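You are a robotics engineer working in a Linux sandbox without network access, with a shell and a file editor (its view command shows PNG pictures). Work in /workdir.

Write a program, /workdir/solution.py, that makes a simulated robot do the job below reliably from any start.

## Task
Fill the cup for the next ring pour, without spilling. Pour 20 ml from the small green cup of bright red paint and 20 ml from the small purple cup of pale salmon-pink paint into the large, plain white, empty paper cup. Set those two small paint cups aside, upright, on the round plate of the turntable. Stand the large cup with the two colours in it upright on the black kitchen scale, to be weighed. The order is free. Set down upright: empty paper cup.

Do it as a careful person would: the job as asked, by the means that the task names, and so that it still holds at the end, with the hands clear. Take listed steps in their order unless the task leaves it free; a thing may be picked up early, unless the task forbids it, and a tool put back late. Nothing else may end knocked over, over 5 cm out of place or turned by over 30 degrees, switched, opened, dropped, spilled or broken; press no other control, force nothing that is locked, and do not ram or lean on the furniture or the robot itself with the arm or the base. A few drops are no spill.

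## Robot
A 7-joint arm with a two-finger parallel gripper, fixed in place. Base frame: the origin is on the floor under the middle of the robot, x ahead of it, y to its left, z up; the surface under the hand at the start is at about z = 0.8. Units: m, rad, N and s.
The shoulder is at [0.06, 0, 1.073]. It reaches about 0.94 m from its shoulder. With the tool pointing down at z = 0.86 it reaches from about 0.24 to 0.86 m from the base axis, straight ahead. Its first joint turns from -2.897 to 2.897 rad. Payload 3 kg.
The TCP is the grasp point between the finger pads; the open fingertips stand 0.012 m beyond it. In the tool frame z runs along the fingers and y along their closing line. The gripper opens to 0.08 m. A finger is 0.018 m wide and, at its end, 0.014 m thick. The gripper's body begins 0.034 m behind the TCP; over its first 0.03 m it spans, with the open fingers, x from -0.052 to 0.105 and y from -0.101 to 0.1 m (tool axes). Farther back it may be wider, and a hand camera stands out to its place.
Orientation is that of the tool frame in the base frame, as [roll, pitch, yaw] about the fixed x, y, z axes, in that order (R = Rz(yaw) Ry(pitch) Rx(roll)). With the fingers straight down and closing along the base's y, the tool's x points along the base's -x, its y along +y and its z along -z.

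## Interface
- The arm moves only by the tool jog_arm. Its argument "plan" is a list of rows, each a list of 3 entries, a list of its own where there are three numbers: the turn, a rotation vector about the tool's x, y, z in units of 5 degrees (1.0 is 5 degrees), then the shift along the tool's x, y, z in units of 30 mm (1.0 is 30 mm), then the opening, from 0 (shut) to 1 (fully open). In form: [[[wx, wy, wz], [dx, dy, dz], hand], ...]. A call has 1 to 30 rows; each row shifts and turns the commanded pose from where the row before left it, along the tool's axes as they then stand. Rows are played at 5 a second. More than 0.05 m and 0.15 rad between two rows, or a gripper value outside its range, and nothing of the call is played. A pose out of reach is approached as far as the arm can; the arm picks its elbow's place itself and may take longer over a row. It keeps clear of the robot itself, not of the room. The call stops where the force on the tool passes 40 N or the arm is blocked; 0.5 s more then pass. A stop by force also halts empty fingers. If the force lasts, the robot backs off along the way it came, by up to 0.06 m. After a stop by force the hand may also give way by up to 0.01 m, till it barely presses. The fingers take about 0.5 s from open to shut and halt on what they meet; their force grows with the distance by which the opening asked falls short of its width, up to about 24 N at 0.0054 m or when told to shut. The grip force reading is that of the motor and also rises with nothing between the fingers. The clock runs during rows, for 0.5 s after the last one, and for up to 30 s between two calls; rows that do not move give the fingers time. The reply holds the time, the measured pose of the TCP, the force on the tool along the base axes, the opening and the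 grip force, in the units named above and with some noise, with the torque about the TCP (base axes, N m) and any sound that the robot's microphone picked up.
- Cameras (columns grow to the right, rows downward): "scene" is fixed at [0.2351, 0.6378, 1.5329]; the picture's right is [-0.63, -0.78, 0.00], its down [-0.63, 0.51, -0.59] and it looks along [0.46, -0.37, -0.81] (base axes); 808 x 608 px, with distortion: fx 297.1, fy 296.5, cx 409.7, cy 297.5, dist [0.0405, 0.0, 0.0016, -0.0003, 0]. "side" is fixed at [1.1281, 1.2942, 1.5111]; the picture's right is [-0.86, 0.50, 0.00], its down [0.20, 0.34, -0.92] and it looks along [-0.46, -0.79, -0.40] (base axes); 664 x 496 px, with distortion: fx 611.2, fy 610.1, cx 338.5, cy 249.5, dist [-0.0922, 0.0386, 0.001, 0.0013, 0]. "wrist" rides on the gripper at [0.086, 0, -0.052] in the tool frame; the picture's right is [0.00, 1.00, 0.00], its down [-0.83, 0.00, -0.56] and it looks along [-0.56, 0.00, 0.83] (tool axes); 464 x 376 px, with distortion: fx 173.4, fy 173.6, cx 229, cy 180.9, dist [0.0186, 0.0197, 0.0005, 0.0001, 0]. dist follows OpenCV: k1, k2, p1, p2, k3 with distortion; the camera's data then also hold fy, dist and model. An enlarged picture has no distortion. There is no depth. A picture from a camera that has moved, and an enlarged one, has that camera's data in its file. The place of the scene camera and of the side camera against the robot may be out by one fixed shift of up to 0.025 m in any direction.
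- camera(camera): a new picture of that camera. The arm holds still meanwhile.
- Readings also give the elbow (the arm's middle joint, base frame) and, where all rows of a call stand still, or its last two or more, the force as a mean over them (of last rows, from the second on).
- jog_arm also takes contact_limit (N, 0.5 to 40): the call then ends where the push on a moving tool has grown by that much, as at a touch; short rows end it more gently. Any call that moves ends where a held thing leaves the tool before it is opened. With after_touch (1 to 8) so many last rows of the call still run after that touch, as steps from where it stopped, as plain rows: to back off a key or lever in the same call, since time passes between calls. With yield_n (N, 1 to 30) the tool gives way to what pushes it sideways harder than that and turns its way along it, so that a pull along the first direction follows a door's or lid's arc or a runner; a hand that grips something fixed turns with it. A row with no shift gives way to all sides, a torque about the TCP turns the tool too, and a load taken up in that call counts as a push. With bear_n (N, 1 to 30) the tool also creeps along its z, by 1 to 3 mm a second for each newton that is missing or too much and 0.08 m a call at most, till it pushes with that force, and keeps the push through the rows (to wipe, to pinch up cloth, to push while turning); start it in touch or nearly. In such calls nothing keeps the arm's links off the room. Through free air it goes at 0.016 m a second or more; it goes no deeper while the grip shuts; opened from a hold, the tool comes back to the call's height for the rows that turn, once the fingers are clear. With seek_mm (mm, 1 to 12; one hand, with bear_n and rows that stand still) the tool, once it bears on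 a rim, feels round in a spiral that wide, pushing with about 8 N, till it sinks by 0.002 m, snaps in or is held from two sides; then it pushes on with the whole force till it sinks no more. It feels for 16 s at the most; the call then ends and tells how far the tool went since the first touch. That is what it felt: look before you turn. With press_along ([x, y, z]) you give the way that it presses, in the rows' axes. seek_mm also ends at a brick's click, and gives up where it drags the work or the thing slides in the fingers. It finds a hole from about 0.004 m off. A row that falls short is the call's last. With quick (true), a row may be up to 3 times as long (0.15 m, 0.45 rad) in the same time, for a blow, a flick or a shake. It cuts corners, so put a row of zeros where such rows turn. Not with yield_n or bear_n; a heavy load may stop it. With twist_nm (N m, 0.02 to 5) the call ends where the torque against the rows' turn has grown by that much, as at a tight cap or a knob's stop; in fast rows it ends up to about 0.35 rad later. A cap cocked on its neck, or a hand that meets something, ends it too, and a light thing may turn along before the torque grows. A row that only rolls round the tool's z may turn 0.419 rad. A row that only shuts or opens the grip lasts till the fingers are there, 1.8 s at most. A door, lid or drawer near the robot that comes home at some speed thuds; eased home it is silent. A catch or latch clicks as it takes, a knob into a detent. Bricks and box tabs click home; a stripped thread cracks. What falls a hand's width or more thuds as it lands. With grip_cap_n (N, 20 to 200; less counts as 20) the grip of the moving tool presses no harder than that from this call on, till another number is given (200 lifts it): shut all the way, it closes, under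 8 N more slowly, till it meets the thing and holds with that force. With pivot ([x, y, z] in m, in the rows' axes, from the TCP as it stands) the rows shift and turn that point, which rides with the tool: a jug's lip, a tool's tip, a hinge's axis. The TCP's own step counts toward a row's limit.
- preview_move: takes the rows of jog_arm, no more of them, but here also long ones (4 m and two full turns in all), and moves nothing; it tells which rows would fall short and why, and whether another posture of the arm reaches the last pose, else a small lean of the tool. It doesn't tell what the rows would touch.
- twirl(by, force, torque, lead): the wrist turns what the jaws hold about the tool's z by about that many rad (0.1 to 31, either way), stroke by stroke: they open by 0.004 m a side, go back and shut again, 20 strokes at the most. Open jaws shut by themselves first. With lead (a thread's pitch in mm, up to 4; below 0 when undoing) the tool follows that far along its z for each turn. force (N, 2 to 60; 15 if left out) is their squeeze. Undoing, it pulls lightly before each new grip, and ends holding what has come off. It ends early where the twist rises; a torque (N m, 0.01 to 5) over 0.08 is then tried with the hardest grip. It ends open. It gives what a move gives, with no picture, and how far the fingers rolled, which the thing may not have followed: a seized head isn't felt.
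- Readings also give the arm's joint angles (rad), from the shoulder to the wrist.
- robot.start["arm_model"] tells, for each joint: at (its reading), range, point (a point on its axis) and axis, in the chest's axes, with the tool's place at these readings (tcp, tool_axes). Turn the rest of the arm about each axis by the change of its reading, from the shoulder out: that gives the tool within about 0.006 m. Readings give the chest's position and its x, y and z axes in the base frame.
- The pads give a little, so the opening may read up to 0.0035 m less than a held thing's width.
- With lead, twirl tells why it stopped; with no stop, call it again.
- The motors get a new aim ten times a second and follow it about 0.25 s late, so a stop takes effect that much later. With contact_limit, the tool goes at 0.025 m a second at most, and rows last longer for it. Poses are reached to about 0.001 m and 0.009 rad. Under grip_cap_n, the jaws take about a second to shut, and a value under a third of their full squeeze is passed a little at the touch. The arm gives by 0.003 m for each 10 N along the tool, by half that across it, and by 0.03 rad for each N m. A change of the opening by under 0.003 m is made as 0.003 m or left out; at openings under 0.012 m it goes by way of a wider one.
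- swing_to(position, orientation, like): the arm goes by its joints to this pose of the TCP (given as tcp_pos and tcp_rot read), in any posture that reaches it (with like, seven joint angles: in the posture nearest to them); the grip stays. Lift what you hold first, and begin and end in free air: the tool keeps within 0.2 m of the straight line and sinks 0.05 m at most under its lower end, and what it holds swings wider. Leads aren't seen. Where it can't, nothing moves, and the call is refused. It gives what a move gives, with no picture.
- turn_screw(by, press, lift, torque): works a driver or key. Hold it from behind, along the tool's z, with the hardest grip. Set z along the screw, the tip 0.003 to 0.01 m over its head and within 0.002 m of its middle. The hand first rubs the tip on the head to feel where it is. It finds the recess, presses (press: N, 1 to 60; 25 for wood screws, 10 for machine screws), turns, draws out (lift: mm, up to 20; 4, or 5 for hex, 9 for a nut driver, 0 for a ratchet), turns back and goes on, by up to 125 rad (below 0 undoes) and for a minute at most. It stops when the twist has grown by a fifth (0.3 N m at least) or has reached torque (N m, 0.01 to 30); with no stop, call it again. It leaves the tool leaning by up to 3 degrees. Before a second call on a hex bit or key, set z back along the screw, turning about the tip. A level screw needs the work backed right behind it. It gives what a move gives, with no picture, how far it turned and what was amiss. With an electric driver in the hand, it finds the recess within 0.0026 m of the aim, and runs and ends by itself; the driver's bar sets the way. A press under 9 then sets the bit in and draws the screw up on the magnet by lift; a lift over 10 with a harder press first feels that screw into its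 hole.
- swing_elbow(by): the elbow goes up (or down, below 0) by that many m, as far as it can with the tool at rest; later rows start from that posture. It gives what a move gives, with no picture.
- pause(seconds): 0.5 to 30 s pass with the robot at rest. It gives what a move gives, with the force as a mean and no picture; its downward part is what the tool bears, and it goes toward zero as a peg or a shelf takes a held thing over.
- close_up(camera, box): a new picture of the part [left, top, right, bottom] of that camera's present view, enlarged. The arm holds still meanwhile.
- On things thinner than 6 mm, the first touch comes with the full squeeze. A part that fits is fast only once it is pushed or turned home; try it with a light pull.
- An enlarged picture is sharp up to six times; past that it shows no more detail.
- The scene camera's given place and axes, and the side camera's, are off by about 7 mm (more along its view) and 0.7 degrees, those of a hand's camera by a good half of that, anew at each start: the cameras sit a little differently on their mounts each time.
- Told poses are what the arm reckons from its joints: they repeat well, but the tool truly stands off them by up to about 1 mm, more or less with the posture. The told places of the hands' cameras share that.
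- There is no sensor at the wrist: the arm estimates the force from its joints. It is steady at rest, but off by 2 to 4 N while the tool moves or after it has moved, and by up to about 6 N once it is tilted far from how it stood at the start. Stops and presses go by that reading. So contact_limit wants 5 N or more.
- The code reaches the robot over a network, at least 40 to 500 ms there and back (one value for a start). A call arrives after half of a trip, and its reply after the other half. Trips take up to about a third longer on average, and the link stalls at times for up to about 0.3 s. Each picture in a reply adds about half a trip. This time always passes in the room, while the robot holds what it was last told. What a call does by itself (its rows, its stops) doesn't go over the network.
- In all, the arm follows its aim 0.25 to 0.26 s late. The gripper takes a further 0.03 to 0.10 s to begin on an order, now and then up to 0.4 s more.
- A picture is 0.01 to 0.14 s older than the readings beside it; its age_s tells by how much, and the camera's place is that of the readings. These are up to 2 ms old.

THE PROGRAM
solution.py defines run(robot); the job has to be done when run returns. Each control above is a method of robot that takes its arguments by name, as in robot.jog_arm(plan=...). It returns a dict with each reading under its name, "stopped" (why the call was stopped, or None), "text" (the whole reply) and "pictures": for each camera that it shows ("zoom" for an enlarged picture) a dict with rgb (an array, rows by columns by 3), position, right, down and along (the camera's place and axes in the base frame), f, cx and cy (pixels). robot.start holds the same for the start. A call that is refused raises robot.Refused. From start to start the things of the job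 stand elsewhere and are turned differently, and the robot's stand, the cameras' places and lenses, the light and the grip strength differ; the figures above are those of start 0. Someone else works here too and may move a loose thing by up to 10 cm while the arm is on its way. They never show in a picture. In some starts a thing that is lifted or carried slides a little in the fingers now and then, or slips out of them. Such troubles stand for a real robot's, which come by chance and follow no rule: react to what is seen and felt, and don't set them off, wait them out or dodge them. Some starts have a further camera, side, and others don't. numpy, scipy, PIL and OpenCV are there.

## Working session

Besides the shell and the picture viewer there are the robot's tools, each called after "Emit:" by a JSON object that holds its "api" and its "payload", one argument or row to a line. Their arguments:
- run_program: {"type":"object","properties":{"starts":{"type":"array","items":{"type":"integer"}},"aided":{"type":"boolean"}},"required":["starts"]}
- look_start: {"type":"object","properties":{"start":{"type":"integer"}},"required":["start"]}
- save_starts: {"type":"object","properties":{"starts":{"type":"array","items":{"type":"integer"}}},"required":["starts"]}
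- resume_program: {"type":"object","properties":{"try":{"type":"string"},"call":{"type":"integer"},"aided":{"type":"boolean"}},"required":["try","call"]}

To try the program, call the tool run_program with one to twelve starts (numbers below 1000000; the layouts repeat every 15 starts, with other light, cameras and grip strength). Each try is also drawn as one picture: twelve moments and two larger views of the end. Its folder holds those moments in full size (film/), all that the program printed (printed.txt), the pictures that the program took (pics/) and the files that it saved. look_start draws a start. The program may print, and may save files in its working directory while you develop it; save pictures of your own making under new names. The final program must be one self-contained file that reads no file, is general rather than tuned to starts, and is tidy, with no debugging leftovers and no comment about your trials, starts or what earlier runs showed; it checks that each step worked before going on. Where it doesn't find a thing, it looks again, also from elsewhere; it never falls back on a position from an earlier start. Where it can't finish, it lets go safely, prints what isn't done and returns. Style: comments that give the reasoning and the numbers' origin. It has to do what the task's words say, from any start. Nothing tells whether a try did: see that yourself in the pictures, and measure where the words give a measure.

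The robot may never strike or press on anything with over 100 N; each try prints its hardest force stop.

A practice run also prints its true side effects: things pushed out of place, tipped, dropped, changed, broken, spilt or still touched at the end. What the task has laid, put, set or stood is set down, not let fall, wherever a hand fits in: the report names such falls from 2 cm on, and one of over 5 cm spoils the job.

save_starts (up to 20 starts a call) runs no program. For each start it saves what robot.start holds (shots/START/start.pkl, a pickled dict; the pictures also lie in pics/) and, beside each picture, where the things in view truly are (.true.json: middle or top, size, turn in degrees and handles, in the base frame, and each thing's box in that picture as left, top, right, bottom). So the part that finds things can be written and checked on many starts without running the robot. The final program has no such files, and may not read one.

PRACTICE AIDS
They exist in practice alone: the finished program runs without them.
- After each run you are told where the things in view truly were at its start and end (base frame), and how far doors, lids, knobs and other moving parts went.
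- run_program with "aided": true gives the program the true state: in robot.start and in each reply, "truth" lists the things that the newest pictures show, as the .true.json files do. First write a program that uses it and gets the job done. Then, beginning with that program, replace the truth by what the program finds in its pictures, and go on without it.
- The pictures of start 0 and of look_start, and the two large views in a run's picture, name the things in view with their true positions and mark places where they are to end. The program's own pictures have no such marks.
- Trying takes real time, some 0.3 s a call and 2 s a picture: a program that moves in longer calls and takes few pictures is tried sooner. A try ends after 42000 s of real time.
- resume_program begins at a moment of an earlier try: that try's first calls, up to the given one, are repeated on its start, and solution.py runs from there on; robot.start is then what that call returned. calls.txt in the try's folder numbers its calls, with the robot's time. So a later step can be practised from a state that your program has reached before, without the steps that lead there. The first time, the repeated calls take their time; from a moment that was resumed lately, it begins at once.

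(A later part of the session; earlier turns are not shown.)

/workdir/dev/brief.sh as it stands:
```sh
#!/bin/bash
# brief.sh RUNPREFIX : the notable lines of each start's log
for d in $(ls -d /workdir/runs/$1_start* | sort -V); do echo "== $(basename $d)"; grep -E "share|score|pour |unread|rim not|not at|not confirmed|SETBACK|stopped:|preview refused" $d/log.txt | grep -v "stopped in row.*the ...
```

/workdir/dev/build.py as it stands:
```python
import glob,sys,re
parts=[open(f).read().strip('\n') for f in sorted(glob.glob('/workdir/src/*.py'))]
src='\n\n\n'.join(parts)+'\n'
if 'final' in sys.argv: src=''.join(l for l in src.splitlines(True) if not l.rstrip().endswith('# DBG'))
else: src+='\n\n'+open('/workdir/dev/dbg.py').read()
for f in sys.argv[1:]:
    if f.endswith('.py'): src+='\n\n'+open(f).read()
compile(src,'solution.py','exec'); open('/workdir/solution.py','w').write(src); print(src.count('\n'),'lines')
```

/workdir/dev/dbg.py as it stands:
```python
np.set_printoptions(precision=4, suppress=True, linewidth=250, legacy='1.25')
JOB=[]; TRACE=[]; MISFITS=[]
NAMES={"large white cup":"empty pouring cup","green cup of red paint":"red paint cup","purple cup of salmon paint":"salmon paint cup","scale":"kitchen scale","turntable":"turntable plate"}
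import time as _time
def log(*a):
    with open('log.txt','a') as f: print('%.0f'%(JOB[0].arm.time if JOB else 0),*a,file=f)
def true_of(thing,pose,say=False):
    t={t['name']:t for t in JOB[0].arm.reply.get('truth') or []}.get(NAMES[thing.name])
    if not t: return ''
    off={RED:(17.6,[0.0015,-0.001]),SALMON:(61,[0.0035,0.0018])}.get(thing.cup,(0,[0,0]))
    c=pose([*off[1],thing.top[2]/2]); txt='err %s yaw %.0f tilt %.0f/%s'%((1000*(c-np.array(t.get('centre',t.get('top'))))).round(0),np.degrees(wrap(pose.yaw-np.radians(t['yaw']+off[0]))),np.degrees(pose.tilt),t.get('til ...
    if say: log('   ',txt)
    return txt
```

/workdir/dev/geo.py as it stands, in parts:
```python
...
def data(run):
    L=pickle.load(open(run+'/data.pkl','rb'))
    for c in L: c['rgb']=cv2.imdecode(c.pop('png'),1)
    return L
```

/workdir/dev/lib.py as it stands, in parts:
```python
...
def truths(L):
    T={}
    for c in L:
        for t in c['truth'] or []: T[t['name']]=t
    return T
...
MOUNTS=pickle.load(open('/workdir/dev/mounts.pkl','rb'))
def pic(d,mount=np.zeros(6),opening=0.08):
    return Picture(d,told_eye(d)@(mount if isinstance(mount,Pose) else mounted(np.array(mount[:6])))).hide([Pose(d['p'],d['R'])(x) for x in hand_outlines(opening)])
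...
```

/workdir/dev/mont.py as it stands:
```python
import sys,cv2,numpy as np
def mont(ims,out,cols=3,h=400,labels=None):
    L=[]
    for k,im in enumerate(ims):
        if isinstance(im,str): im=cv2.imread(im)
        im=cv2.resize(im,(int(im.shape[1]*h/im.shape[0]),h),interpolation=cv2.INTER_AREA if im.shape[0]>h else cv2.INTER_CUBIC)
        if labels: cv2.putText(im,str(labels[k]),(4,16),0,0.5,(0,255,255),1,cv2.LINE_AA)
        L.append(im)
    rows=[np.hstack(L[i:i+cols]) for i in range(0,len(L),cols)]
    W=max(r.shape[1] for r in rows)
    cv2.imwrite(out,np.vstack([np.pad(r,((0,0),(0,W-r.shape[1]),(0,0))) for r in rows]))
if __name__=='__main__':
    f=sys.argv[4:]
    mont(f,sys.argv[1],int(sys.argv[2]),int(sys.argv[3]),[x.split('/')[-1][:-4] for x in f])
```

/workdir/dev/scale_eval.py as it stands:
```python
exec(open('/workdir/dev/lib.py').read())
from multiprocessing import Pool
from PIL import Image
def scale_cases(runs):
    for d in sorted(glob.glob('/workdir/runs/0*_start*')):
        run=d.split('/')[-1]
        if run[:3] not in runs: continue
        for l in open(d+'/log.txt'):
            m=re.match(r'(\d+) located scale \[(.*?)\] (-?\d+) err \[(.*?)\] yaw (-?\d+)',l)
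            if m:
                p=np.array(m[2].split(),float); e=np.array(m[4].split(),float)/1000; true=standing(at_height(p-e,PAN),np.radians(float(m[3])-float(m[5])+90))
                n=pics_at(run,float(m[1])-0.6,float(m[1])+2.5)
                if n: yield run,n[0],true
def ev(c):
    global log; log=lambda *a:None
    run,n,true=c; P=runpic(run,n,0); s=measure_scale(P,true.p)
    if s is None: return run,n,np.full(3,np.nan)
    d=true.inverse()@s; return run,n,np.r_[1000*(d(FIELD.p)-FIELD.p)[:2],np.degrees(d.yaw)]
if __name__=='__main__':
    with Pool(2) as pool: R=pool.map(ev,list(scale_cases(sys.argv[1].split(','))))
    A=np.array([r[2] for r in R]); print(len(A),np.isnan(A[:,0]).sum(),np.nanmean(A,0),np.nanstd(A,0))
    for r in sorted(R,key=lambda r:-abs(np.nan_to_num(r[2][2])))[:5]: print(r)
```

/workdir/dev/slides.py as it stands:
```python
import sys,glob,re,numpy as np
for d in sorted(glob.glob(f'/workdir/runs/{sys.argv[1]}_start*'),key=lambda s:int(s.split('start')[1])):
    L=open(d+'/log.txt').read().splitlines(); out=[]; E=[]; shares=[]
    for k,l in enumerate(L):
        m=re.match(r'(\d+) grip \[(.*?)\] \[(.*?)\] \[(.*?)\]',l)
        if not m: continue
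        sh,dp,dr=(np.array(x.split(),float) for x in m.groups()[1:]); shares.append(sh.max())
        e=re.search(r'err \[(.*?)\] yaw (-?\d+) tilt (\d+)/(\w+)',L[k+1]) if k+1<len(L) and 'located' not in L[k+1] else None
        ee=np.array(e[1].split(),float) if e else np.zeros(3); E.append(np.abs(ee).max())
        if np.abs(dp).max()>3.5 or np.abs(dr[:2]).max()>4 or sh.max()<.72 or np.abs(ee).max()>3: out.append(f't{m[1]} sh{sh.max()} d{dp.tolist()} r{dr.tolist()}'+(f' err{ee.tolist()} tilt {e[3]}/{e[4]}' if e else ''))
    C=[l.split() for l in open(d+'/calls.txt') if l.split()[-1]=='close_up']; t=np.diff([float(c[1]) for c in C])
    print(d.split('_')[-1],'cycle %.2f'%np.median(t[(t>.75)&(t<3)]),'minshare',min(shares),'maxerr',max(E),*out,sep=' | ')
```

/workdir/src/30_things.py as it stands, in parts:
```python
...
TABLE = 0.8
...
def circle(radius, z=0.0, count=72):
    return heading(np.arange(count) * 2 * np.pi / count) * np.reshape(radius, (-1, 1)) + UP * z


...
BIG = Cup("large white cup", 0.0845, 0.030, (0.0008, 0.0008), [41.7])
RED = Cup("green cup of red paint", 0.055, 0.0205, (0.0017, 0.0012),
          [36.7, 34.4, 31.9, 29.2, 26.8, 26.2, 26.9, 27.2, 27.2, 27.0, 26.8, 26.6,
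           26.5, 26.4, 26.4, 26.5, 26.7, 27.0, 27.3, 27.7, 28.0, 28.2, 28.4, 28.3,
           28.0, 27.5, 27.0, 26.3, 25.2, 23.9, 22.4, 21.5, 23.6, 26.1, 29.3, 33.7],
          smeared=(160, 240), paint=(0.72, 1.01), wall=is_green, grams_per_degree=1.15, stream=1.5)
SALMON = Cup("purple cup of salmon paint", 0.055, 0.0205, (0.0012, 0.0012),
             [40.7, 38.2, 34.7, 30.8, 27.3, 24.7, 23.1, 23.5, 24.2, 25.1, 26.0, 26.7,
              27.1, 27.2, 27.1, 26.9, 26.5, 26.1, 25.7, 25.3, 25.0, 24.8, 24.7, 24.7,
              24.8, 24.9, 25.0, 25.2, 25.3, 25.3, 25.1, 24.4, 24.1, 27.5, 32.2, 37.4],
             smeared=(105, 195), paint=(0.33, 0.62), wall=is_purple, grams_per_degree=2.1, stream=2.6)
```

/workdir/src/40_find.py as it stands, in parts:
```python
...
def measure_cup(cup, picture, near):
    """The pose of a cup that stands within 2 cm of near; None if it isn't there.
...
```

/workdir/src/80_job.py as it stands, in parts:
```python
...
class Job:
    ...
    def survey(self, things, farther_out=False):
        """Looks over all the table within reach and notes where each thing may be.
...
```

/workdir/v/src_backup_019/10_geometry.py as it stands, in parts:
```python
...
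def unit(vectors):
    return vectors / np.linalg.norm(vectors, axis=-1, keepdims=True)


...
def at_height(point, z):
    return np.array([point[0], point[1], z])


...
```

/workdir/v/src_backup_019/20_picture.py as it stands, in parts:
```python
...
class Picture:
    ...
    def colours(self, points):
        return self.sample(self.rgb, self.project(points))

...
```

```bash
cd /workdir && cat > dev/confuse.py <<'EOF'
exec(open('/workdir/dev/lib.py').read())
from multiprocessing import Pool
def one(s):
    global log
    L=data(f'/workdir/runs/009_start{s}'); T=truths(L); out=[]
    for d in L[::2]:
        if 'rgb' not in d or d['f']<330: continue
        P=pic(d,MOUNTS[s])
        for name,t in T.items():
            if 'cup' not in name: continue
            c=at_height(np.array(t.get('centre',t.get('top')),float),TABLE)
            if not np.isfinite(P.colours(c+RED.top+circle(0.04,count=8))).all() or unit(c-P.eye.p)[2]>-0.7: continue
            for cup,key in ((RED,'red'),(SALMON,'salmon'),(BIG,'empty')):
                if name.startswith(key): continue
                got=[]; log=lambda *a:got.append(a)
                r=measure_cup(cup,P,c); sc=[g[-1] for g in got if g[0]=='score']
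                out.append((float(sc[0]) if sc else 1.0,key,name,s,r is not None))
    return out
with Pool(2) as pool: R=sum(pool.map(one,range(12)),[])
print(len(R),sum(r[-1] for r in R)); print(*sorted(R)[-6:],sep='\n')
EOF
OMP_NUM_THREADS=1 timeout 575 python3 dev/confuse.py
```

```text
408 0
(0.3499999940395355, 'salmon', 'rose paint cup', 5, False)
(0.38999998569488525, 'salmon', 'rose paint cup', 1, False)
(0.4000000059604645, 'red', 'rose paint cup', 4, False)
(0.4000000059604645, 'salmon', 'rose paint cup', 1, False)
(0.4300000071525574, 'salmon', 'rose paint cup', 8, False)
(0.47999998927116394, 'salmon', 'rose paint cup', 7, False)
```

```bash
cd /workdir
python3 dev/build.py
```

```text
1469 lines
```

Emit:
{"api": "run_program", "payload": {
  "starts": [32,33,34,35,36,37,38,39,40,41,42,43],
  "aided": true
}}

```text
start 32: the program ran to its end; ended at 399 s after 408 calls; force stops 0; side effects: none; picture: runs/021_start32/film.png
truly, at the start (base frame, m): red paint cup middle [0.844, 0.209, 0.827], turned -7.0 degrees; empty pouring cup middle [0.461, 0.149, 0.842], turned 162.0 degrees; turntable plate top [0.4, 0.63, 0.87], turned -90.0 degrees; salmon paint cup middle [0.591, 0.173, 0.827], turned -139.0 degrees; kitchen scale pan top [0.418, 0.0, 0.818], turned -90.0 degrees; kitchen scale middle [0.4, 0.0, 0.809], turned -90.0 degrees; kitchen scale tare button middle [0.314, -0.055, 0.819], slid to -0.0 (shut 0.0, open 0.002)
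truly, at the end (base frame, m): red paint cup middle [0.463, 0.598, 0.898], turned 42.0 degrees; empty pouring cup middle [0.435, -0.001, 0.86], turned 177.0 degrees; turntable plate top [0.4, 0.63, 0.87], turned -90.0 degrees; salmon paint cup middle [0.365, 0.571, 0.898], turned 31.0 degrees; kitchen scale pan top [0.418, 0.0, 0.818], turned -90.0 degrees; kitchen scale middle [0.4, 0.0, 0.809], turned -90.0 degrees; kitchen scale tare button middle [0.314, -0.055, 0.819], slid to -0.0 (shut 0.0, open 0.002)
truly, parts that move: kitchen scale tare button slides from 0 (shut) to 2 (open) mm: -0 at the start, -0 to -0 on the way, -0 at the end; airbrush trigger slides from 0 (shut) to 4 (open) mm: -0 at the start, -0 to -0 on the way, -0 at the end; turntable turns from 0 (shut) to 360 (open) degrees: -0 at the start, -0 to 0.4 on the way, 0.4 at the end; torch gas knob turns from 0 (shut) to 120 (open) degrees: 0 at the start, 0 to 0 on the way, 0 at the end; second leg lock turns from 0 (shut) to 70 (open) degrees: -0 at the start, -0 to -0 on the way, -0 at the end; second tripod leg slides from 0 (shut) to 180 (open) mm: -0 at the start, -0 to -0 on the way, -0 at the end
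Poured 26 g from the purple cup of salmon paint.
Poured 26 g from the green cup of red paint.

start 33: the program ran to its end; ended at 434 s after 386 calls; force stops 0; side effects: none; picture: runs/021_start33/film.png
truly, at the start (base frame, m): red paint cup middle [0.861, 0.2, 0.827], turned -90.0 degrees; empty pouring cup middle [0.421, 0.206, 0.842], turned 160.0 degrees; turntable plate top [0.4, 0.58, 0.87], turned -90.0 degrees; salmon paint cup middle [0.606, 0.032, 0.827], turned -90.0 degrees; kitchen scale pan top [0.418, -0.05, 0.818], turned -90.0 degrees; turntable middle [0.4, 0.58, 0.866], turned to -0.0 degrees (shut 0.0, open 360.0); turntable base middle [0.4, 0.58, 0.826], turned -90.0 degrees
truly, at the end (base frame, m): red paint cup middle [0.46, 0.546, 0.898], turned 42.0 degrees; empty pouring cup middle [0.435, -0.051, 0.86], turned 143.0 degrees; turntable plate top [0.4, 0.58, 0.87], turned -90.0 degrees; salmon paint cup middle [0.363, 0.525, 0.898], turned 18.0 degrees; kitchen scale pan top [0.418, -0.05, 0.818], turned -90.0 degrees; kitchen scale middle [0.4, -0.05, 0.809], turned -90.0 degrees; kitchen scale tare button middle [0.314, -0.105, 0.819], slid to -0.0 (shut 0.0, open 0.002)
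truly, parts that move: turntable turns from 0 (shut) to 360 (open) degrees: -0 at the start, -0.7 to -0 on the way, -0.3 at the end; kitchen scale tare button slides from 0 (shut) to 2 (open) mm: -0 at the start, -0 to -0 on the way, -0 at the end; airbrush trigger slides from 0 (shut) to 4 (open) mm: -0 at the start, -0 to -0 on the way, -0 at the end; second leg lock turns from 0 (shut) to 70 (open) degrees: -0 at the start, -0 to -0 on the way, -0 at the end; torch gas knob turns from 0 (shut) to 120 (open) degrees: 0 at the start, 0 to 0 on the way, 0 at the end; second tripod leg slides from 0 (shut) to 180 (open) mm: -0 at the start, -0 to -0 on the way, -0 at the end; torch ignition button slides from 0 (shut) to 5 (open) mm: -0 at the start, -0 to -0 on the way, -0 at the end
Poured 26 g from the purple cup of salmon paint.
Poured 25 g from the green cup of red paint.

start 34: the program ran to its end; ended at 494 s after 386 calls; force stops 0; side effects: none; picture: runs/021_start34/film.png
truly, at the start (base frame, m): red paint cup middle [0.893, 0.16, 0.827], turned -112.0 degrees; empty pouring cup middle [0.341, 0.28, 0.842], turned -73.0 degrees; turntable plate top [0.45, 0.63, 0.87], turned -90.0 degrees; salmon paint cup middle [0.656, 0.232, 0.827], turned -92.0 degrees; kitchen scale pan top [0.468, 0.0, 0.818], turned -90.0 degrees; kitchen scale middle [0.45, 0.0, 0.809], turned -90.0 degrees; kitchen scale tare button middle [0.364, -0.055, 0.819], slid to -0.0 (shut 0.0, open 0.002); airbrush middle [0.66, -0.191, 0.806], turned 82.0 degrees; airbrush trigger middle [0.693, -0.184, 0.807], slid to -0.0 (shut 0.0, open 0.004); navy paint cup middle [0.732, 0.163, 0.827], turned -90.0 degrees
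truly, at the end (base frame, m): red paint cup middle [0.513, 0.598, 0.898], turned 42.0 degrees; empty pouring cup middle [0.484, 0.001, 0.86], turned -100.0 degrees; turntable plate top [0.45, 0.63, 0.87], turned -90.0 degrees; salmon paint cup middle [0.415, 0.574, 0.898], turned 18.0 degrees; kitchen scale pan top [0.468, 0.0, 0.818], turned -90.0 degrees; kitchen scale middle [0.45, 0.0, 0.809], turned -90.0 degrees; kitchen scale tare button middle [0.364, -0.055, 0.819], slid to -0.0 (shut 0.0, open 0.002)
truly, parts that move: kitchen scale tare button slides from 0 (shut) to 2 (open) mm: -0 at the start, -0 to -0 on the way, -0 at the end; airbrush trigger slides from 0 (shut) to 4 (open) mm: -0 at the start, -0 to -0 on the way, -0 at the end; turntable turns from 0 (shut) to 360 (open) degrees: -0 at the start, -0.4 to -0 on the way, -0 at the end; torch gas knob turns from 0 (shut) to 120 (open) degrees: 0 at the start, 0 to 0 on the way, 0 at the end; second leg lock turns from 0 (shut) to 70 (open) degrees: -0 at the start, -0 to -0 on the way, -0 at the end; torch ignition button slides from 0 (shut) to 5 (open) mm: -0 at the start, -0 to -0 on the way, -0 at the end; second tripod leg slides from 0 (shut) to 180 (open) mm: -0 at the start, -0 to -0 on the way, -0 at the end
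Poured 27 g from the purple cup of salmon paint.
Poured 27 g from the green cup of red paint.

start 35: the program ran to its end; ended at 354 s after 375 calls; force stops 0; side effects: none; picture: runs/021_start35/film.png
truly, at the start (base frame, m): red paint cup middle [0.846, 0.129, 0.827], turned -11.0 degrees; empty pouring cup middle [0.466, 0.198, 0.842], turned -151.0 degrees; turntable plate top [0.4, 0.53, 0.87], turned -90.0 degrees; salmon paint cup middle [0.635, -0.086, 0.827], turned -172.0 degrees; kitchen scale pan top [0.418, -0.1, 0.818], turned -90.0 degrees; small empty cup middle [0.67, 0.41, 0.827], turned -90.0 degrees; turntable middle [0.4, 0.53, 0.866], turned to -0.0 degrees (shut 0.0, open 360.0); navy paint cup middle [0.682, 0.063, 0.827], turned -90.0 degrees; magenta paint cup middle [0.774, 0.144, 0.827], turned -90.0 degrees; turntable base middle [0.4, 0.53, 0.826], turned -90.0 degrees; rose paint cup middle [0.761, 0.076, 0.827], turned -90.0 degrees
truly, at the end (base frame, m): red paint cup middle [0.461, 0.498, 0.898], turned 42.0 degrees; empty pouring cup middle [0.433, -0.099, 0.86], turned 178.0 degrees; turntable plate top [0.4, 0.53, 0.87], turned -90.0 degrees; salmon paint cup middle [0.362, 0.474, 0.898], turned 18.0 degrees; kitchen scale pan top [0.418, -0.1, 0.818], turned -90.0 degrees; kitchen scale middle [0.4, -0.1, 0.809], turned -90.0 degrees; kitchen scale tare button middle [0.314, -0.155, 0.819], slid to -0.0 (shut 0.0, open 0.002)
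truly, parts that move: turntable turns from 0 (shut) to 360 (open) degrees: -0 at the start, -0 to 0.1 on the way, 0.1 at the end; kitchen scale tare button slides from 0 (shut) to 2 (open) mm: -0 at the start, -0 to -0 on the way, -0 at the end; airbrush trigger slides from 0 (shut) to 4 (open) mm: -0 at the start, -0 to -0 on the way, -0 at the end; second leg lock turns from 0 (shut) to 70 (open) degrees: -0 at the start, -0 to -0 on the way, -0 at the end; second tripod leg slides from 0 (shut) to 180 (open) mm: -0 at the start, -0 to -0 on the way, -0 at the end; torch gas knob turns from 0 (shut) to 120 (open) degrees: 0 at the start, 0 to 0 on the way, 0 at the end; torch ignition button slides from 0 (shut) to 5 (open) mm: -0 at the start, -0 to -0 on the way, -0 at the end
Setback: a move fell short (stopped in row 7: the held thing left the tool; the commanded pose is now the measured one)
Poured 26 g from the purple cup of salmon paint.
Poured 25 g from the green cup of red paint.

start 36: the program ran to its end; ended at 418 s after 347 calls; force stops 0; side effects: none; picture: runs/021_start36/film.png
truly, at the start (base frame, m): red paint cup middle [0.613, -0.261, 0.827], turned -141.0 degrees; empty pouring cup middle [0.325, -0.049, 0.842], turned 1.0 degrees; turntable plate top [0.693, 0.198, 0.87], turned -135.0 degrees; salmon paint cup middle [0.429, -0.356, 0.827], turned -130.0 degrees; kitchen scale pan top [0.26, -0.26, 0.818], turned -135.0 degrees; kitchen scale middle [0.247, -0.247, 0.809], turned -135.0 degrees; airbrush middle [0.261, -0.531, 0.806], turned 37.0 degrees; airbrush trigger middle [0.289, -0.55, 0.807], slid to -0.0 (shut 0.0, open 0.004); kitchen scale tare button middle [0.148, -0.226, 0.819], slid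 to -0.0 (shut 0.0, open 0.002); navy paint cup middle [0.562, -0.332, 0.827], turned -135.0 degrees
truly, at the end (base frame, m): red paint cup middle [0.729, 0.134, 0.898], turned 11.0 degrees; empty pouring cup middle [0.271, -0.272, 0.86], turned 1.0 degrees; turntable plate top [0.693, 0.198, 0.87], turned -136.0 degrees; salmon paint cup middle [0.632, 0.168, 0.898], turned -13.0 degrees; kitchen scale pan top [0.26, -0.26, 0.818], turned -135.0 degrees; kitchen scale middle [0.247, -0.247, 0.809], turned -135.0 degrees; kitchen scale tare button middle [0.148, -0.226, 0.819], slid to -0.0 (shut 0.0, open 0.002)
truly, parts that move: airbrush trigger slides from 0 (shut) to 4 (open) mm: -0 at the start, -0 to -0 on the way, -0 at the end; kitchen scale tare button slides from 0 (shut) to 2 (open) mm: -0 at the start, -0 to -0 on the way, -0 at the end; turntable turns from 0 (shut) to 360 (open) degrees: -0 at the start, -0.8 to 0.1 on the way, -0.8 at the end; second leg lock turns from 0 (shut) to 70 (open) degrees: -0 at the start, -0 to -0 on the way, -0 at the end; second tripod leg slides from 0 (shut) to 180 (open) mm: -0 at the start, -0 to -0 on the way, -0 at the end; torch gas knob turns from 0 (shut) to 120 (open) degrees: 0 at the start, 0 to 0 on the way, 0 at the end
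Setback: the large white cup is no longer under the hand
Poured 25 g from the purple cup of salmon paint.
Poured 24 g from the green cup of red paint.

start 37: the program ran to its end; ended at 448 s after 414 calls; force stops 0; side effects: none; picture: runs/021_start37/film.png
truly, at the start (base frame, m): red paint cup middle [0.864, 0.082, 0.827], turned 178.0 degrees; empty pouring cup middle [0.29, 0.204, 0.842], turned -72.0 degrees; turntable plate top [0.4, 0.58, 0.87], turned -90.0 degrees; salmon paint cup middle [0.57, 0.101, 0.827], turned -62.0 degrees; kitchen scale pan top [0.418, -0.05, 0.818], turned -90.0 degrees; kitchen scale middle [0.4, -0.05, 0.809], turned -90.0 degrees; kitchen scale tare button middle [0.314, -0.105, 0.819], slid to -0.0 (shut 0.0, open 0.002); navy paint cup middle [0.682, 0.113, 0.827], turned -90.0 degrees; airbrush middle [0.61, -0.241, 0.806], turned 82.0 degrees
truly, at the end (base frame, m): red paint cup middle [0.461, 0.546, 0.898], turned 42.0 degrees; empty pouring cup middle [0.434, -0.05, 0.86], turned -84.0 degrees; turntable plate top [0.4, 0.58, 0.87], turned -90.0 degrees; salmon paint cup middle [0.364, 0.524, 0.898], turned 18.0 degrees; kitchen scale pan top [0.418, -0.05, 0.818], turned -90.0 degrees; kitchen scale middle [0.4, -0.05, 0.809], turned -90.0 degrees; kitchen scale tare button middle [0.314, -0.105, 0.819], slid to -0.0 (shut 0.0, open 0.002)
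truly, parts that move: kitchen scale tare button slides from 0 (shut) to 2 (open) mm: -0 at the start, -0 to -0 on the way, -0 at the end; airbrush trigger slides from 0 (shut) to 4 (open) mm: -0 at the start, -0 to -0 on the way, -0 at the end; turntable turns from 0 (shut) to 360 (open) degrees: -0 at the start, -0.2 to 0.5 on the way, -0.2 at the end; torch gas knob turns from 0 (shut) to 120 (open) degrees: 0 at the start, 0 to 0 on the way, 0 at the end; second leg lock turns from 0 (shut) to 70 (open) degrees: -0 at the start, -0 to -0 on the way, -0 at the end; second tripod leg slides from 0 (shut) to 180 (open) mm: -0 at the start, -0 to -0 on the way, -0 at the end; torch ignition button slides from 0 (shut) to 5 (open) mm: -0 at the start, -0 to -0 on the way, -0 at the end; first tripod leg slides from 0 (shut) to 180 (open) mm: -0 at the start, -0 to -0 on the way, -0 at the end
Setback: the large white cup is no longer under the hand
Poured 27 g from the purple cup of salmon paint.
Poured 25 g from the green cup of red paint.

start 38: the program ran to its end; ended at 570 s after 418 calls; force stops 0; side effects: none; picture: runs/021_start38/film.png
truly, at the start (base frame, m): red paint cup middle [0.846, 0.121, 0.827], turned -173.0 degrees; empty pouring cup middle [0.574, 0.31, 0.842], turned 153.0 degrees; turntable plate top [0.4, 0.58, 0.87], turned -90.0 degrees; salmon paint cup middle [0.784, 0.052, 0.827], turned 91.0 degrees; kitchen scale pan top [0.418, -0.05, 0.818], turned -90.0 degrees; kitchen scale tare button middle [0.314, -0.105, 0.819], slid to -0.0 (shut 0.0, open 0.002); kitchen scale middle [0.4, -0.05, 0.809], turned -90.0 degrees
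truly, at the end (base frame, m): red paint cup middle [0.466, 0.548, 0.898], turned 40.0 degrees; empty pouring cup middle [0.434, -0.05, 0.86], turned 137.0 degrees; turntable plate top [0.4, 0.58, 0.87], turned -91.0 degrees; salmon paint cup middle [0.363, 0.523, 0.898], turned 17.0 degrees; kitchen scale pan top [0.418, -0.05, 0.818], turned -90.0 degrees; kitchen scale middle [0.4, -0.05, 0.809], turned -90.0 degrees; kitchen scale tare button middle [0.314, -0.105, 0.819], slid to -0.0 (shut 0.0, open 0.002)
truly, parts that move: kitchen scale tare button slides from 0 (shut) to 2 (open) mm: -0 at the start, -0 to -0 on the way, -0 at the end; airbrush trigger slides from 0 (shut) to 4 (open) mm: -0 at the start, -0 to -0 on the way, -0 at the end; turntable turns from 0 (shut) to 360 (open) degrees: -0 at the start, -1 to 0.3 on the way, -0.6 at the end; torch gas knob turns from 0 (shut) to 120 (open) degrees: 0 at the start, 0 to 0 on the way, 0 at the end; torch ignition button slides from 0 (shut) to 5 (open) mm: -0 at the start, -0 to -0 on the way, -0 at the end; hair dryer switch slides from 0 (shut) to 14 (open) mm: -0 at the start, -0 to -0 on the way, -0 at the end; second leg lock turns from 0 (shut) to 70 (open) degrees: -0 at the start, -0 to -0 on the way, -0 at the end; second tripod leg slides from 0 (shut) to 180 (open) mm: -0 at the start, -0 to -0 on the way, -0 at the end
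Poured 26 g from the purple cup of salmon paint.
Poured 26 g from the green cup of red paint.

start 39: the program ran to its end; ended at 413 s after 333 calls; force stops 0; side effects: none; picture: runs/021_start39/film.png
truly, at the start (base frame, m): red paint cup middle [0.791, 0.15, 0.827], turned 154.0 degrees; empty pouring cup middle [0.261, 0.345, 0.842], turned 16.0 degrees; turntable plate top [0.35, 0.63, 0.87], turned -90.0 degrees; salmon paint cup middle [0.541, 0.041, 0.827], turned -159.0 degrees; kitchen scale pan top [0.368, 0.0, 0.818], turned -90.0 degrees; kitchen scale middle [0.35, 0.0, 0.809], turned -90.0 degrees; kitchen scale tare button middle [0.264, -0.055, 0.819], slid to -0.0 (shut 0.0, open 0.002); navy paint cup middle [0.632, 0.163, 0.827], turned -90.0 degrees; rose paint cup middle [0.711, 0.176, 0.827], turned -90.0 degrees
truly, at the end (base frame, m): red paint cup middle [0.413, 0.597, 0.898], turned 57.0 degrees; empty pouring cup middle [0.385, -0.001, 0.86], turned -29.0 degrees; turntable plate top [0.35, 0.63, 0.87], turned -90.0 degrees; salmon paint cup middle [0.314, 0.575, 0.898], turned 33.0 degrees; kitchen scale pan top [0.368, 0.0, 0.818], turned -90.0 degrees; kitchen scale middle [0.35, 0.0, 0.809], turned -90.0 degrees; kitchen scale tare button middle [0.264, -0.055, 0.819], slid to -0.0 (shut 0.0, open 0.002)
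truly, parts that move: kitchen scale tare button slides from 0 (shut) to 2 (open) mm: -0 at the start, -0 to -0 on the way, -0 at the end; airbrush trigger slides from 0 (shut) to 4 (open) mm: -0 at the start, -0 to -0 on the way, -0 at the end; turntable turns from 0 (shut) to 360 (open) degrees: -0 at the start, -0.4 to -0 on the way, 0 at the end; second leg lock turns from 0 (shut) to 70 (open) degrees: -0 at the start, -0 to -0 on the way, -0 at the end; second tripod leg slides from 0 (shut) to 180 (open) mm: -0 at the start, -0 to -0 on the way, -0 at the end; torch gas knob turns from 0 (shut) to 120 (open) degrees: 0 at the start, 0 to 0 on the way, 0 at the end; torch ignition button slides from 0 (shut) to 5 (open) mm: -0 at the start, -0 to -0 on the way, -0 at the end
Poured 26 g from the purple cup of salmon paint.
Poured 24 g from the green cup of red paint.

start 40: the program ran to its end; ended at 372 s after 370 calls; force stops 0; side effects: none; picture: runs/021_start40/film.png
truly, at the start (base frame, m): red paint cup middle [0.81, 0.067, 0.827], turned -108.0 degrees; empty pouring cup middle [0.631, 0.309, 0.842], turned 107.0 degrees; turntable plate top [0.35, 0.58, 0.87], turned -90.0 degrees; salmon paint cup middle [0.549, 0.137, 0.827], turned -156.0 degrees; kitchen scale pan top [0.368, -0.05, 0.818], turned -90.0 degrees; turntable middle [0.35, 0.58, 0.866], turned to -0.0 degrees (shut 0.0, open 360.0); turntable base middle [0.35, 0.58, 0.826], turned -90.0 degrees
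truly, at the end (base frame, m): red paint cup middle [0.42, 0.582, 0.898], turned 57.0 degrees; empty pouring cup middle [0.383, -0.051, 0.86], turned 109.0 degrees; turntable plate top [0.35, 0.58, 0.87], turned -89.0 degrees; salmon paint cup middle [0.317, 0.522, 0.898], turned 17.0 degrees; kitchen scale pan top [0.368, -0.05, 0.818], turned -90.0 degrees; kitchen scale middle [0.35, -0.05, 0.809], turned -90.0 degrees; kitchen scale tare button middle [0.264, -0.105, 0.819], slid to -0.0 (shut 0.0, open 0.002)
truly, parts that move: turntable turns from 0 (shut) to 360 (open) degrees: -0 at the start, -0.3 to 0.7 on the way, 0.6 at the end; kitchen scale tare button slides from 0 (shut) to 2 (open) mm: -0 at the start, -0 to -0 on the way, -0 at the end; airbrush trigger slides from 0 (shut) to 4 (open) mm: -0 at the start, -0 to -0 on the way, -0 at the end; torch gas knob turns from 0 (shut) to 120 (open) degrees: 0 at the start, 0 to 0 on the way, 0 at the end; second leg lock turns from 0 (shut) to 70 (open) degrees: -0 at the start, -0 to -0 on the way, -0 at the end; second tripod leg slides from 0 (shut) to 180 (open) mm: -0 at the start, -0 to -0 on the way, -0 at the end; torch ignition button slides from 0 (shut) to 5 (open) mm: -0 at the start, -0 to -0 on the way, -0 at the end; camcorder turns from 0 (shut) to -70 (open) degrees: 0.1 at the start, 0.1 to 0.1 on the way, 0.1 at the end
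Setback: the large white cup is no longer under the hand
Poured 26 g from the purple cup of salmon paint.
Poured 26 g from the green cup of red paint.

start 41: the program ran to its end; ended at 447 s after 373 calls; force stops 0; side effects: none; picture: runs/021_start41/film.png
truly, at the start (base frame, m): red paint cup middle [0.812, 0.15, 0.827], turned -90.0 degrees; empty pouring cup middle [0.245, 0.301, 0.842], turned -80.0 degrees; turntable plate top [0.35, 0.53, 0.87], turned -90.0 degrees; salmon paint cup middle [0.524, 0.026, 0.827], turned 175.0 degrees; kitchen scale pan top [0.368, -0.1, 0.818], turned -90.0 degrees; turntable middle [0.35, 0.53, 0.866], turned to -0.0 degrees (shut 0.0, open 360.0); turntable base middle [0.35, 0.53, 0.826], turned -90.0 degrees
truly, at the end (base frame, m): red paint cup middle [0.411, 0.496, 0.898], turned 42.0 degrees; empty pouring cup middle [0.383, -0.101, 0.86], turned -139.0 degrees; turntable plate top [0.35, 0.53, 0.87], turned -89.0 degrees; salmon paint cup middle [0.313, 0.473, 0.898], turned 32.0 degrees; kitchen scale pan top [0.368, -0.1, 0.818], turned -90.0 degrees; kitchen scale middle [0.35, -0.1, 0.809], turned -90.0 degrees; kitchen scale tare button middle [0.264, -0.155, 0.819], slid to -0.0 (shut 0.0, open 0.002)
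truly, parts that move: turntable turns from 0 (shut) to 360 (open) degrees: -0 at the start, -0.1 to 0.7 on the way, 0.7 at the end; kitchen scale tare button slides from 0 (shut) to 2 (open) mm: -0 at the start, -0 to -0 on the way, -0 at the end; airbrush trigger slides from 0 (shut) to 4 (open) mm: -0 at the start, -0 to -0 on the way, -0 at the end; second leg lock turns from 0 (shut) to 70 (open) degrees: -0 at the start, -0 to -0 on the way, -0 at the end; torch gas knob turns from 0 (shut) to 120 (open) degrees: 0 at the start, 0 to 0 on the way, 0 at the end; torch ignition button slides from 0 (shut) to 5 (open) mm: -0 at the start, -0 to -0 on the way, -0 at the end; second tripod leg slides from 0 (shut) to 180 (open) mm: -0 at the start, -0 to -0 on the way, -0 at the end
Poured 25 g from the purple cup of salmon paint.
Poured 25 g from the green cup of red paint.

start 42: the program ran to its end; ended at 384 s after 368 calls; force stops 0; side effects: none; picture: runs/021_start42/film.png
truly, at the start (base frame, m): red paint cup middle [0.786, 0.167, 0.827], turned 9.0 degrees; empty pouring cup middle [0.425, 0.44, 0.842], turned 108.0 degrees; turntable plate top [0.35, 0.63, 0.87], turned -90.0 degrees; salmon paint cup middle [0.529, 0.143, 0.827], turned -117.0 degrees; kitchen scale pan top [0.368, 0.0, 0.818], turned -90.0 degrees; navy paint cup middle [0.632, 0.163, 0.827], turned -90.0 degrees; kitchen scale middle [0.35, 0.0, 0.809], turned -90.0 degrees; rose paint cup middle [0.711, 0.176, 0.827], turned -90.0 degrees; kitchen scale tare button middle [0.264, -0.055, 0.819], slid to -0.0 (shut 0.0, open 0.002)
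truly, at the end (base frame, m): red paint cup middle [0.413, 0.597, 0.898], turned 57.0 degrees; empty pouring cup middle [0.384, 0.001, 0.86], turned 77.0 degrees; turntable plate top [0.35, 0.63, 0.87], turned -90.0 degrees; salmon paint cup middle [0.313, 0.576, 0.898], turned 31.0 degrees; kitchen scale pan top [0.368, 0.0, 0.818], turned -90.0 degrees; kitchen scale middle [0.35, 0.0, 0.809], turned -90.0 degrees; kitchen scale tare button middle [0.264, -0.055, 0.819], slid to -0.0 (shut 0.0, open 0.002)
truly, parts that move: kitchen scale tare button slides from 0 (shut) to 2 (open) mm: -0 at the start, -0 to -0 on the way, -0 at the end; airbrush trigger slides from 0 (shut) to 4 (open) mm: -0 at the start, -0 to -0 on the way, -0 at the end; turntable turns from 0 (shut) to 360 (open) degrees: -0 at the start, -0.2 to 0.1 on the way, 0.1 at the end; torch gas knob turns from 0 (shut) to 120 (open) degrees: 0 at the start, 0 to 0 on the way, 0 at the end; second leg lock turns from 0 (shut) to 70 (open) degrees: -0 at the start, -0 to -0 on the way, -0 at the end; torch ignition button slides from 0 (shut) to 5 (open) mm: -0 at the start, -0 to -0 on the way, -0 at the end; second tripod leg slides from 0 (shut) to 180 (open) mm: -0 at the start, -0 to -0 on the way, -0 at the end
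Setback: the large white cup is no longer under the hand
Poured 26 g from the purple cup of salmon paint.
Poured 26 g from the green cup of red paint.

start 43: the program ran to its end; ended at 551 s after 409 calls; force stops 0; side effects: none; picture: runs/021_start43/film.png
truly, at the start (base frame, m): red paint cup middle [0.847, 0.067, 0.827], turned -129.0 degrees; empty pouring cup middle [0.5, 0.276, 0.842], turned 158.0 degrees; turntable plate top [0.4, 0.58, 0.87], turned -90.0 degrees; salmon paint cup middle [0.557, -0.031, 0.827], turned -170.0 degrees; kitchen scale pan top [0.418, -0.05, 0.818], turned -90.0 degrees; turntable middle [0.4, 0.58, 0.866], turned to -0.0 degrees (shut 0.0, open 360.0); kitchen scale middle [0.4, -0.05, 0.809], turned -90.0 degrees; navy paint cup middle [0.682, 0.113, 0.827], turned -90.0 degrees
truly, at the end (base frame, m): red paint cup middle [0.461, 0.546, 0.898], turned 57.0 degrees; empty pouring cup middle [0.434, -0.049, 0.86], turned 130.0 degrees; turntable plate top [0.4, 0.58, 0.87], turned -91.0 degrees; salmon paint cup middle [0.362, 0.521, 0.898], turned 31.0 degrees; kitchen scale pan top [0.418, -0.05, 0.818], turned -90.0 degrees; kitchen scale middle [0.4, -0.05, 0.809], turned -90.0 degrees; kitchen scale tare button middle [0.314, -0.105, 0.819], slid to -0.0 (shut 0.0, open 0.002)
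truly, parts that move: turntable turns from 0 (shut) to 360 (open) degrees: -0 at the start, -0.9 to 0.3 on the way, -0.5 at the end; kitchen scale tare button slides from 0 (shut) to 2 (open) mm: -0 at the start, -0 to -0 on the way, -0 at the end; airbrush trigger slides from 0 (shut) to 4 (open) mm: -0 at the start, -0 to -0 on the way, -0 at the end; torch gas knob turns from 0 (shut) to 120 (open) degrees: 0 at the start, 0 to 0 on the way, 0 at the end; second leg lock turns from 0 (shut) to 70 (open) degrees: -0 at the start, -0 to -0 on the way, -0 at the end; second tripod leg slides from 0 (shut) to 180 (open) mm: -0 at the start, -0 to -0 on the way, -0 at the end; record button slides from 0 (shut) to 2 (open) mm: -0 at the start, -0 to -0 on the way, -0 at the end; camcorder turns from 0 (shut) to -70 (open) degrees: 0.1 at the start, 0.1 to 0.1 on the way, 0.1 at the end
Poured 26 g from the purple cup of salmon paint.
Poured 25 g from the green cup of red paint.
```

```bash
cd /workdir; dev/brief.sh 021 | sed -E 's/[0-9]+ pour [^|]*\|//g'; python3 dev/pours.py 021; python3 dev/slides.py 021 | cut -c1-330
```

```text
== 021_start32

== 021_start33

== 021_start34

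== 021_start35
117 stopped: stopped in row 7: the held thing left the tool; the commanded pose is now the measured one [-0.1,0.7,-1.1] [ 0.6323 -0.0792  0.8995] 0.0|117 SETBACK a move fell short (stopped in row 7: the held thing left the tool; the commanded pose is now the measured one)|
== 021_start36
77 share 0.08|77 SETBACK the large white cup is no longer under the hand|88 score large white cup 0.0|
== 021_start37
68 share 0.02|68 SETBACK the large white cup is no longer under the hand|78 score large white cup 0.0|
== 021_start38

== 021_start39

== 021_start40
74 share 0.06|74 SETBACK the large white cup is no longer under the hand|83 score large white cup 0.0|
== 021_start41
411 plate score 0.6942865|
== 021_start42
72 share 0.19|72 SETBACK the large white cup is no longer under the hand|82 score large white cup 0.0|
== 021_start43

32 -45 on 48 [1 4 7 9] @55 22 end 57.6 -> 26 (34)  yaw -0 0/2 |  35 on 38 [0 3 4 4] @55 20 end 60.3 -> 26 (60)  yaw 1 0/1 | final 60
33  35 on 46 [1 2 6 8] @55 24 end 57.1 -> 26 (34)  yaw -2 2/2 | -45 on 38 [0 3 4 5] @55 20 end 58.3 -> 25 (59)  yaw 0 0/1 | final 59
34 -45 on 46 [1 3 5 8] @55 22 end 58.0 -> 27 (35)  yaw -2 1/2 |  35 on 38 [0 4 5 6] @55 20 end 59.9 -> 27 (62)  yaw 0 0/1 | final 62
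35 -45 on 48 [ 1  3  7 10] @55 22 end 57.6 -> 26 (34)  yaw -1 1/1 | -45 on 40 [1 4 5 6] @55 20 end 58.8 -> 25 (59)  yaw 0 0/1 | final 59
36  35 on 46 [ 1  3  7 10] @55 24 end 56.0 -> 25 (33)  yaw 4 2/1 |  35 on 38 [0 3 4 6] @55 20 end 58.1 -> 24 (57)  yaw 1 0/1 | final 58
37 -45 on 46 [0 2 5 7] @55 24 end 57.8 -> 27 (35)  yaw -4 0/2 | -45 on 36 [0 3 1 4] @55 20 end 59.5 -> 25 (60)  yaw 1 0/1 | final 61
38 -45 on 46 [0 2 5 8] @55 22 end 57.8 -> 26 (34)  yaw -5 0/2 | -45 on 40 [0 4 3 7] @55 19 end 59.6 -> 26 (60)  yaw 0 0/1 | final 60
39 -45 on 46 [0 2 5 8] @55 23 end 57.0 -> 26 (34)  yaw -3 1/1 | -45 on 38 [0 4 4 6] @55 20 end 58.1 -> 24 (58)  yaw 0 0/1 | final 58
40 -40 on 50 [ 1  7 11 14] @55 23 end 57.1 -> 26 (34)  yaw -1 0/2 |  35 on 36 [0 2 1 4] @55 20 end 60.2 -> 26 (60)  yaw -0 0/1 | final 60
41  30 on 46 [0 2 5 8] @55 22 end 57.1 -> 25 (33)  yaw -2 1/1 | -40 on 40 [0 4 5 6] @55 18 end 58.7 -> 25 (58)  yaw 1 0/0 | final 58
42 -45 on 48 [0 2 5 8] @55 19 end 59.0 -> 26 (34)  yaw -0 0/1 |  35 on 40 [0 3 5 6] @55 19 end 60.1 -> 26 (60)  yaw -1 0/1 | final 60
43  45 on 46 [0 2 7 9] @55 23 end 56.7 -> 26 (34)  yaw -0 1/1 |  35 on 36 [0 3 3 4] @55 19 end 59.5 -> 25 (59)  yaw -0 0/1 | final 59
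start32 | cycle 0.90 | minshare | 0.75 | maxerr | 2.0
start33 | cycle 1.20 | minshare | 0.8 | maxerr | 3.0 | t126 sh0.81 d[-3.6, 1.1, 2.4] r[0.8, -1.2, -0.5] err[1.0, -2.0, -1.0] tilt 1/1
start34 | cycle 1.50 | minshare | 0.82 | maxerr | 5.0 | t143 sh0.82 d[-4.0, 0.6, 2.3] r[0.3, -1.6, -1.6] err[0.0, -2.0, -1.0] tilt 2/1 | t293 sh0.82 d[3.1, -4.1, -1.6] r[-0.2, 2.0, -11.0] err[3.0, 1.0, 4.0] tilt 5/0 | t298 sh0.82 d[0.4, 0.3, -0.3] r[-0.0, 0.8, -1.0] err[5.0, -0.0, 3.0] tilt 6/0 | t323 sh0.94 d[-1.1, 0.6, 2.9] r[
start35 | cycle 0.90 | minshare | 0.73 | maxerr | 5.0 | t115 sh0.89 d[1.4, -0.6, -1.0] r[0.4, 0.7, 0.1] err[0.0, 5.0, 0.0] tilt 1/2 | t149 sh0.87 d[2.1, -0.5, -1.1] r[0.3, 0.2, 0.1] err[-1.0, 5.0, 0.0] tilt 0/2 | t154 sh0.91 d[-0.7, 0.4, -0.2] r[-0.2, -0.2, -0.7] err[-0.0, 4.0, 1.0] tilt 0/2 | t162 sh0.84 d[0.3, 1.6, -0.0] r[0.3
start36 | cycle 1.40 | minshare | 0.79 | maxerr | 3.0
start37 | cycle 1.20 | minshare | 0.82 | maxerr | 3.0
start38 | cycle 1.60 | minshare | 0.73 | maxerr | 3.0
start39 | cycle 1.40 | minshare | 0.82 | maxerr | 6.0 | t140 sh0.92 d[1.6, -0.4, -0.6] r[0.1, 0.7, 0.2] err[-1.0, 6.0, -0.0] tilt 1/1 | t145 sh0.88 d[-0.3, 0.6, 0.1] r[-0.2, -0.4, -0.2] err[-1.0, 4.0, 0.0] tilt 0/1 | t157 sh0.88 d[0.6, 1.9, -0.4] r[0.1, -0.3, 0.5] err[-4.0, 0.0, 0.0] tilt 1/1 | t163 sh0.9 d[-3.8, -1.7, 1.7] r[-0
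start40 | cycle 1.00 | minshare | 0.85 | maxerr | 2.0
start41 | cycle 1.30 | minshare | 0.87 | maxerr | 3.0 | t155 sh0.92 d[3.7, -0.3, -0.9] r[0.3, -0.2, 1.6] err[0.0, 1.0, 0.0] tilt 1/2
start42 | cycle 1.10 | minshare | 0.8 | maxerr | 4.0 | t152 sh0.9 d[1.8, 0.7, -0.7] r[-0.9, 0.5, 0.1] err[-3.0, 4.0, 1.0] tilt 1/0 | t165 sh0.87 d[0.4, 0.8, -0.5] r[0.1, -0.5, 0.1] err[-4.0, 0.0, 1.0] tilt 1/1
start43 | cycle 1.50 | minshare | 0.81 | maxerr | 4.0 | t152 sh0.83 d[1.7, -4.8, -0.6] r[-2.2, -0.7, -3.5] err[1.0, 1.0, 1.0] tilt 2/0 | t216 sh0.81 d[0.5, -0.8, 15.8] r[4.4, 0.8, -4.1] err[0.0, 4.0, -1.0] tilt 4/4
```

```bash
cd /workdir && grep -n -B8 -A10 "SETBACK" runs/021_start35/log.txt | cut -c1-190
```

```text
22-93 located large white cup [ 0.4336 -0.0977  0.818 ] 0 err [1. 1. 0.] yaw -178 tilt 0/0
23-95 located purple cup of salmon paint [ 0.6331 -0.0796  0.8   ] -111 err [-2.  3.  1.] yaw -0 tilt 0/0
24-101 grasps 145 [(0.0102, 0.063, [-1.8, 0.0, -0.1]), (0.0089, 0.065, [-1.63, -0.0, -0.1])]
25-109 hover [-0.4  0.7  0. ]
26-115 shut 0.047 21.2 [-0.3, -0.2, 2.0]
27-115 grip [0.83 0.88 0.85 0.89] [ 1.4 -0.6 -1. ] [0.4 0.7 0.1]
28-115     err [0. 5. 0.] yaw -2 tilt 1/2
29-117 stopped: stopped in row 7: the held thing left the tool; the commanded pose is now the measured one [-0.1, 0.7, -1.1] [ 0.6323 -0.0792  0.8995] 0.0
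30:117 SETBACK a move fell short (stopped in row 7: the held thing left the tool; the commanded pose is now the measured one)
31-130 located purple cup of salmon paint [ 0.6256 -0.0765  0.8   ] -102 err [-1.  3.  1.] yaw 0 tilt 0/0
32-136 grasps 126 [(0.0169, 0.063, [-1.64, -0.0, -0.1]), (0.0173, 0.065, [-1.47, 0.0, -0.1])]
33-144 hover [-0.6  0.4  0. ]
34-149 shut 0.047 20.6 [-0.9, -0.9, 1.2]
35-149 grip [0.86 0.87 0.85 0.83] [ 2.1 -0.5 -1.1] [0.3 0.2 0.1]
36-149     err [-1.  5.  0.] yaw -2 tilt 0/2
37-154 grip [0.83 0.91 0.9  0.9 ] [-0.7  0.4 -0.2] [-0.2 -0.2 -0.7]
38-154     err [-0.  4.  1.] yaw -1 tilt 0/2
39-158 located scale [ 0.4    -0.0988  0.818 ] 0 err [0. 1. 9.] yaw 90 tilt 0/0
40-162 located large white cup [ 0.4337 -0.0972  0.818 ] -1 err [1. 2. 0.] yaw -179 tilt 0/0
```

```bash
cd /workdir && cut -c1-170 runs/021_start34/log.txt | awk '$1>=270 && $1<=335' | grep -v stopped; python3 dev/build.py final && grep -n -i "dbg\|log(\|TRACE\b\|MISFITS\|self.reply\|truth\|trial\|start [0-9]" solution.py | grep -v "Trace\|trace"; cat > dev/lint.py <<'EOF'
import ast,re,sys,builtins
src=open('/workdir/solution.py').read(); t=ast.parse(src)
names={n.id for n in ast.walk(t) if isinstance(n,ast.Name) and isinstance(n.ctx,ast.Load)}
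attrs={n.attr for n in ast.walk(t) if isinstance(n,ast.Attribute) and isinstance(n.ctx,ast.Load)}
defs={n.name for n in ast.walk(t) if isinstance(n,(ast.FunctionDef,ast.ClassDef))}
stores={n.id for n in ast.walk(t) if isinstance(n,ast.Name) and isinstance(n.ctx,ast.Store)}
args={a.arg for n in ast.walk(t) if isinstance(n,ast.arguments) for a in n.args+n.kwonlyargs+[x for x in (n.vararg,n.kwarg) if x]}
imps={(a.asname or a.name) for n in ast.walk(t) if isinstance(n,(ast.Import,ast.ImportFrom)) for a in n.names}
exc={n.name for n in ast.walk(t) if isinstance(n,ast.ExceptHandler)}
print('unused defs',sorted(d for d in defs if d not in names|attrs and not d.startswith('__')))
print('unused names',sorted((stores|imps|args)-names))
print('unused attrs',sorted({n.attr for n in ast.walk(t) if isinstance(n,ast.Attribute) and isinstance(n.ctx,ast.Store)}-attrs))
print('undefined',sorted(names-defs-stores-args-imps-exc-set(dir(builtins))))
for f in ast.walk(t):
    if isinstance(f,ast.FunctionDef):
        st={n.id for n in ast.walk(f) if isinstance(n,ast.Name) and isinstance(n.ctx,ast.Store)}|{a.arg for a in f.args.args}; ld={n.id for n in ast.walk(f) if isinstance(n,ast.Name) and isinstance(n.ctx,ast.Load)}
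        if st-ld-{'_','self'}: print('local unused',f.name,st-ld-{'_','self'})
print('long',[k+1 for k,l in enumerate(src.splitlines()) if len(l)>120])
EOF
python3 dev/lint.py
```

```text
286 hover [1.6 1.3 0. ]
293 shut 0.0574 17.0 [0.6, 0.3, 0.2]
293 grip [0.82 0.54 0.55 0.6 ] [ 3.1 -4.1 -1.6] [ -0.2   2.  -11. ]
293     err [3. 1. 4.] yaw 12 tilt 5/0
298 grip [0.72 0.79 0.79 0.82] [ 0.4  0.3 -0.3] [-0.   0.8 -1. ]
298     err [ 5. -0.  3.] yaw 13 tilt 6/0
308 located turntable [0.449  0.6323 0.87  ] 0 err [-1.  2.  0.] yaw 90 tilt 0/None
311 located purple cup of salmon paint [0.4154 0.5698 0.87  ] 79 err [ 0. -0. -0.] yaw -0 tilt 0/0
323 grip [0.92 0.94 0.94 0.93] [-1.1  0.6  2.9] [-1.3 -7.4 14.7]
323     err [-1. -0.  1.] yaw 0 tilt 10/6
330 down True [-0.7  0.5  2.4] [-1.4, -0.1, -0.3]
1426 lines
207:    return np.log(blur(rgb, sigma).min(-1) + 15)
635:    misfits = np.array([1 - cv2.matchTemplate(ink, pattern, cv2.TM_CCOEFF_NORMED).max() for pattern in PATTERNS])
636:    best = misfits.argmin()
637:    rival = misfits[np.abs(np.arange(len(misfits)) - best) > 1].min()
638:    return int(best) if misfits[best] < 0.1 and rival > 1.25 * misfits[best] else None
666:        marks, misfits = main.eye.p + frame_rays * (main.eye.p[2] - height), []
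670:            misfits.append(blur(np.fmin(cv2.transform(cv2.absdiff(seen, own), np.ones((1, 3))), 3), 2))
671:        costs.append(np.sum(misfits, 0) - np.max(misfits, 0))      # one view may be blocked
unused defs []
unused names ['ABOVE_RIM', 'PAST_MIDDLE', 'WAYS', '_', 'total']
unused attrs ['mark']
undefined []
local unused match {'total'}
long []
```

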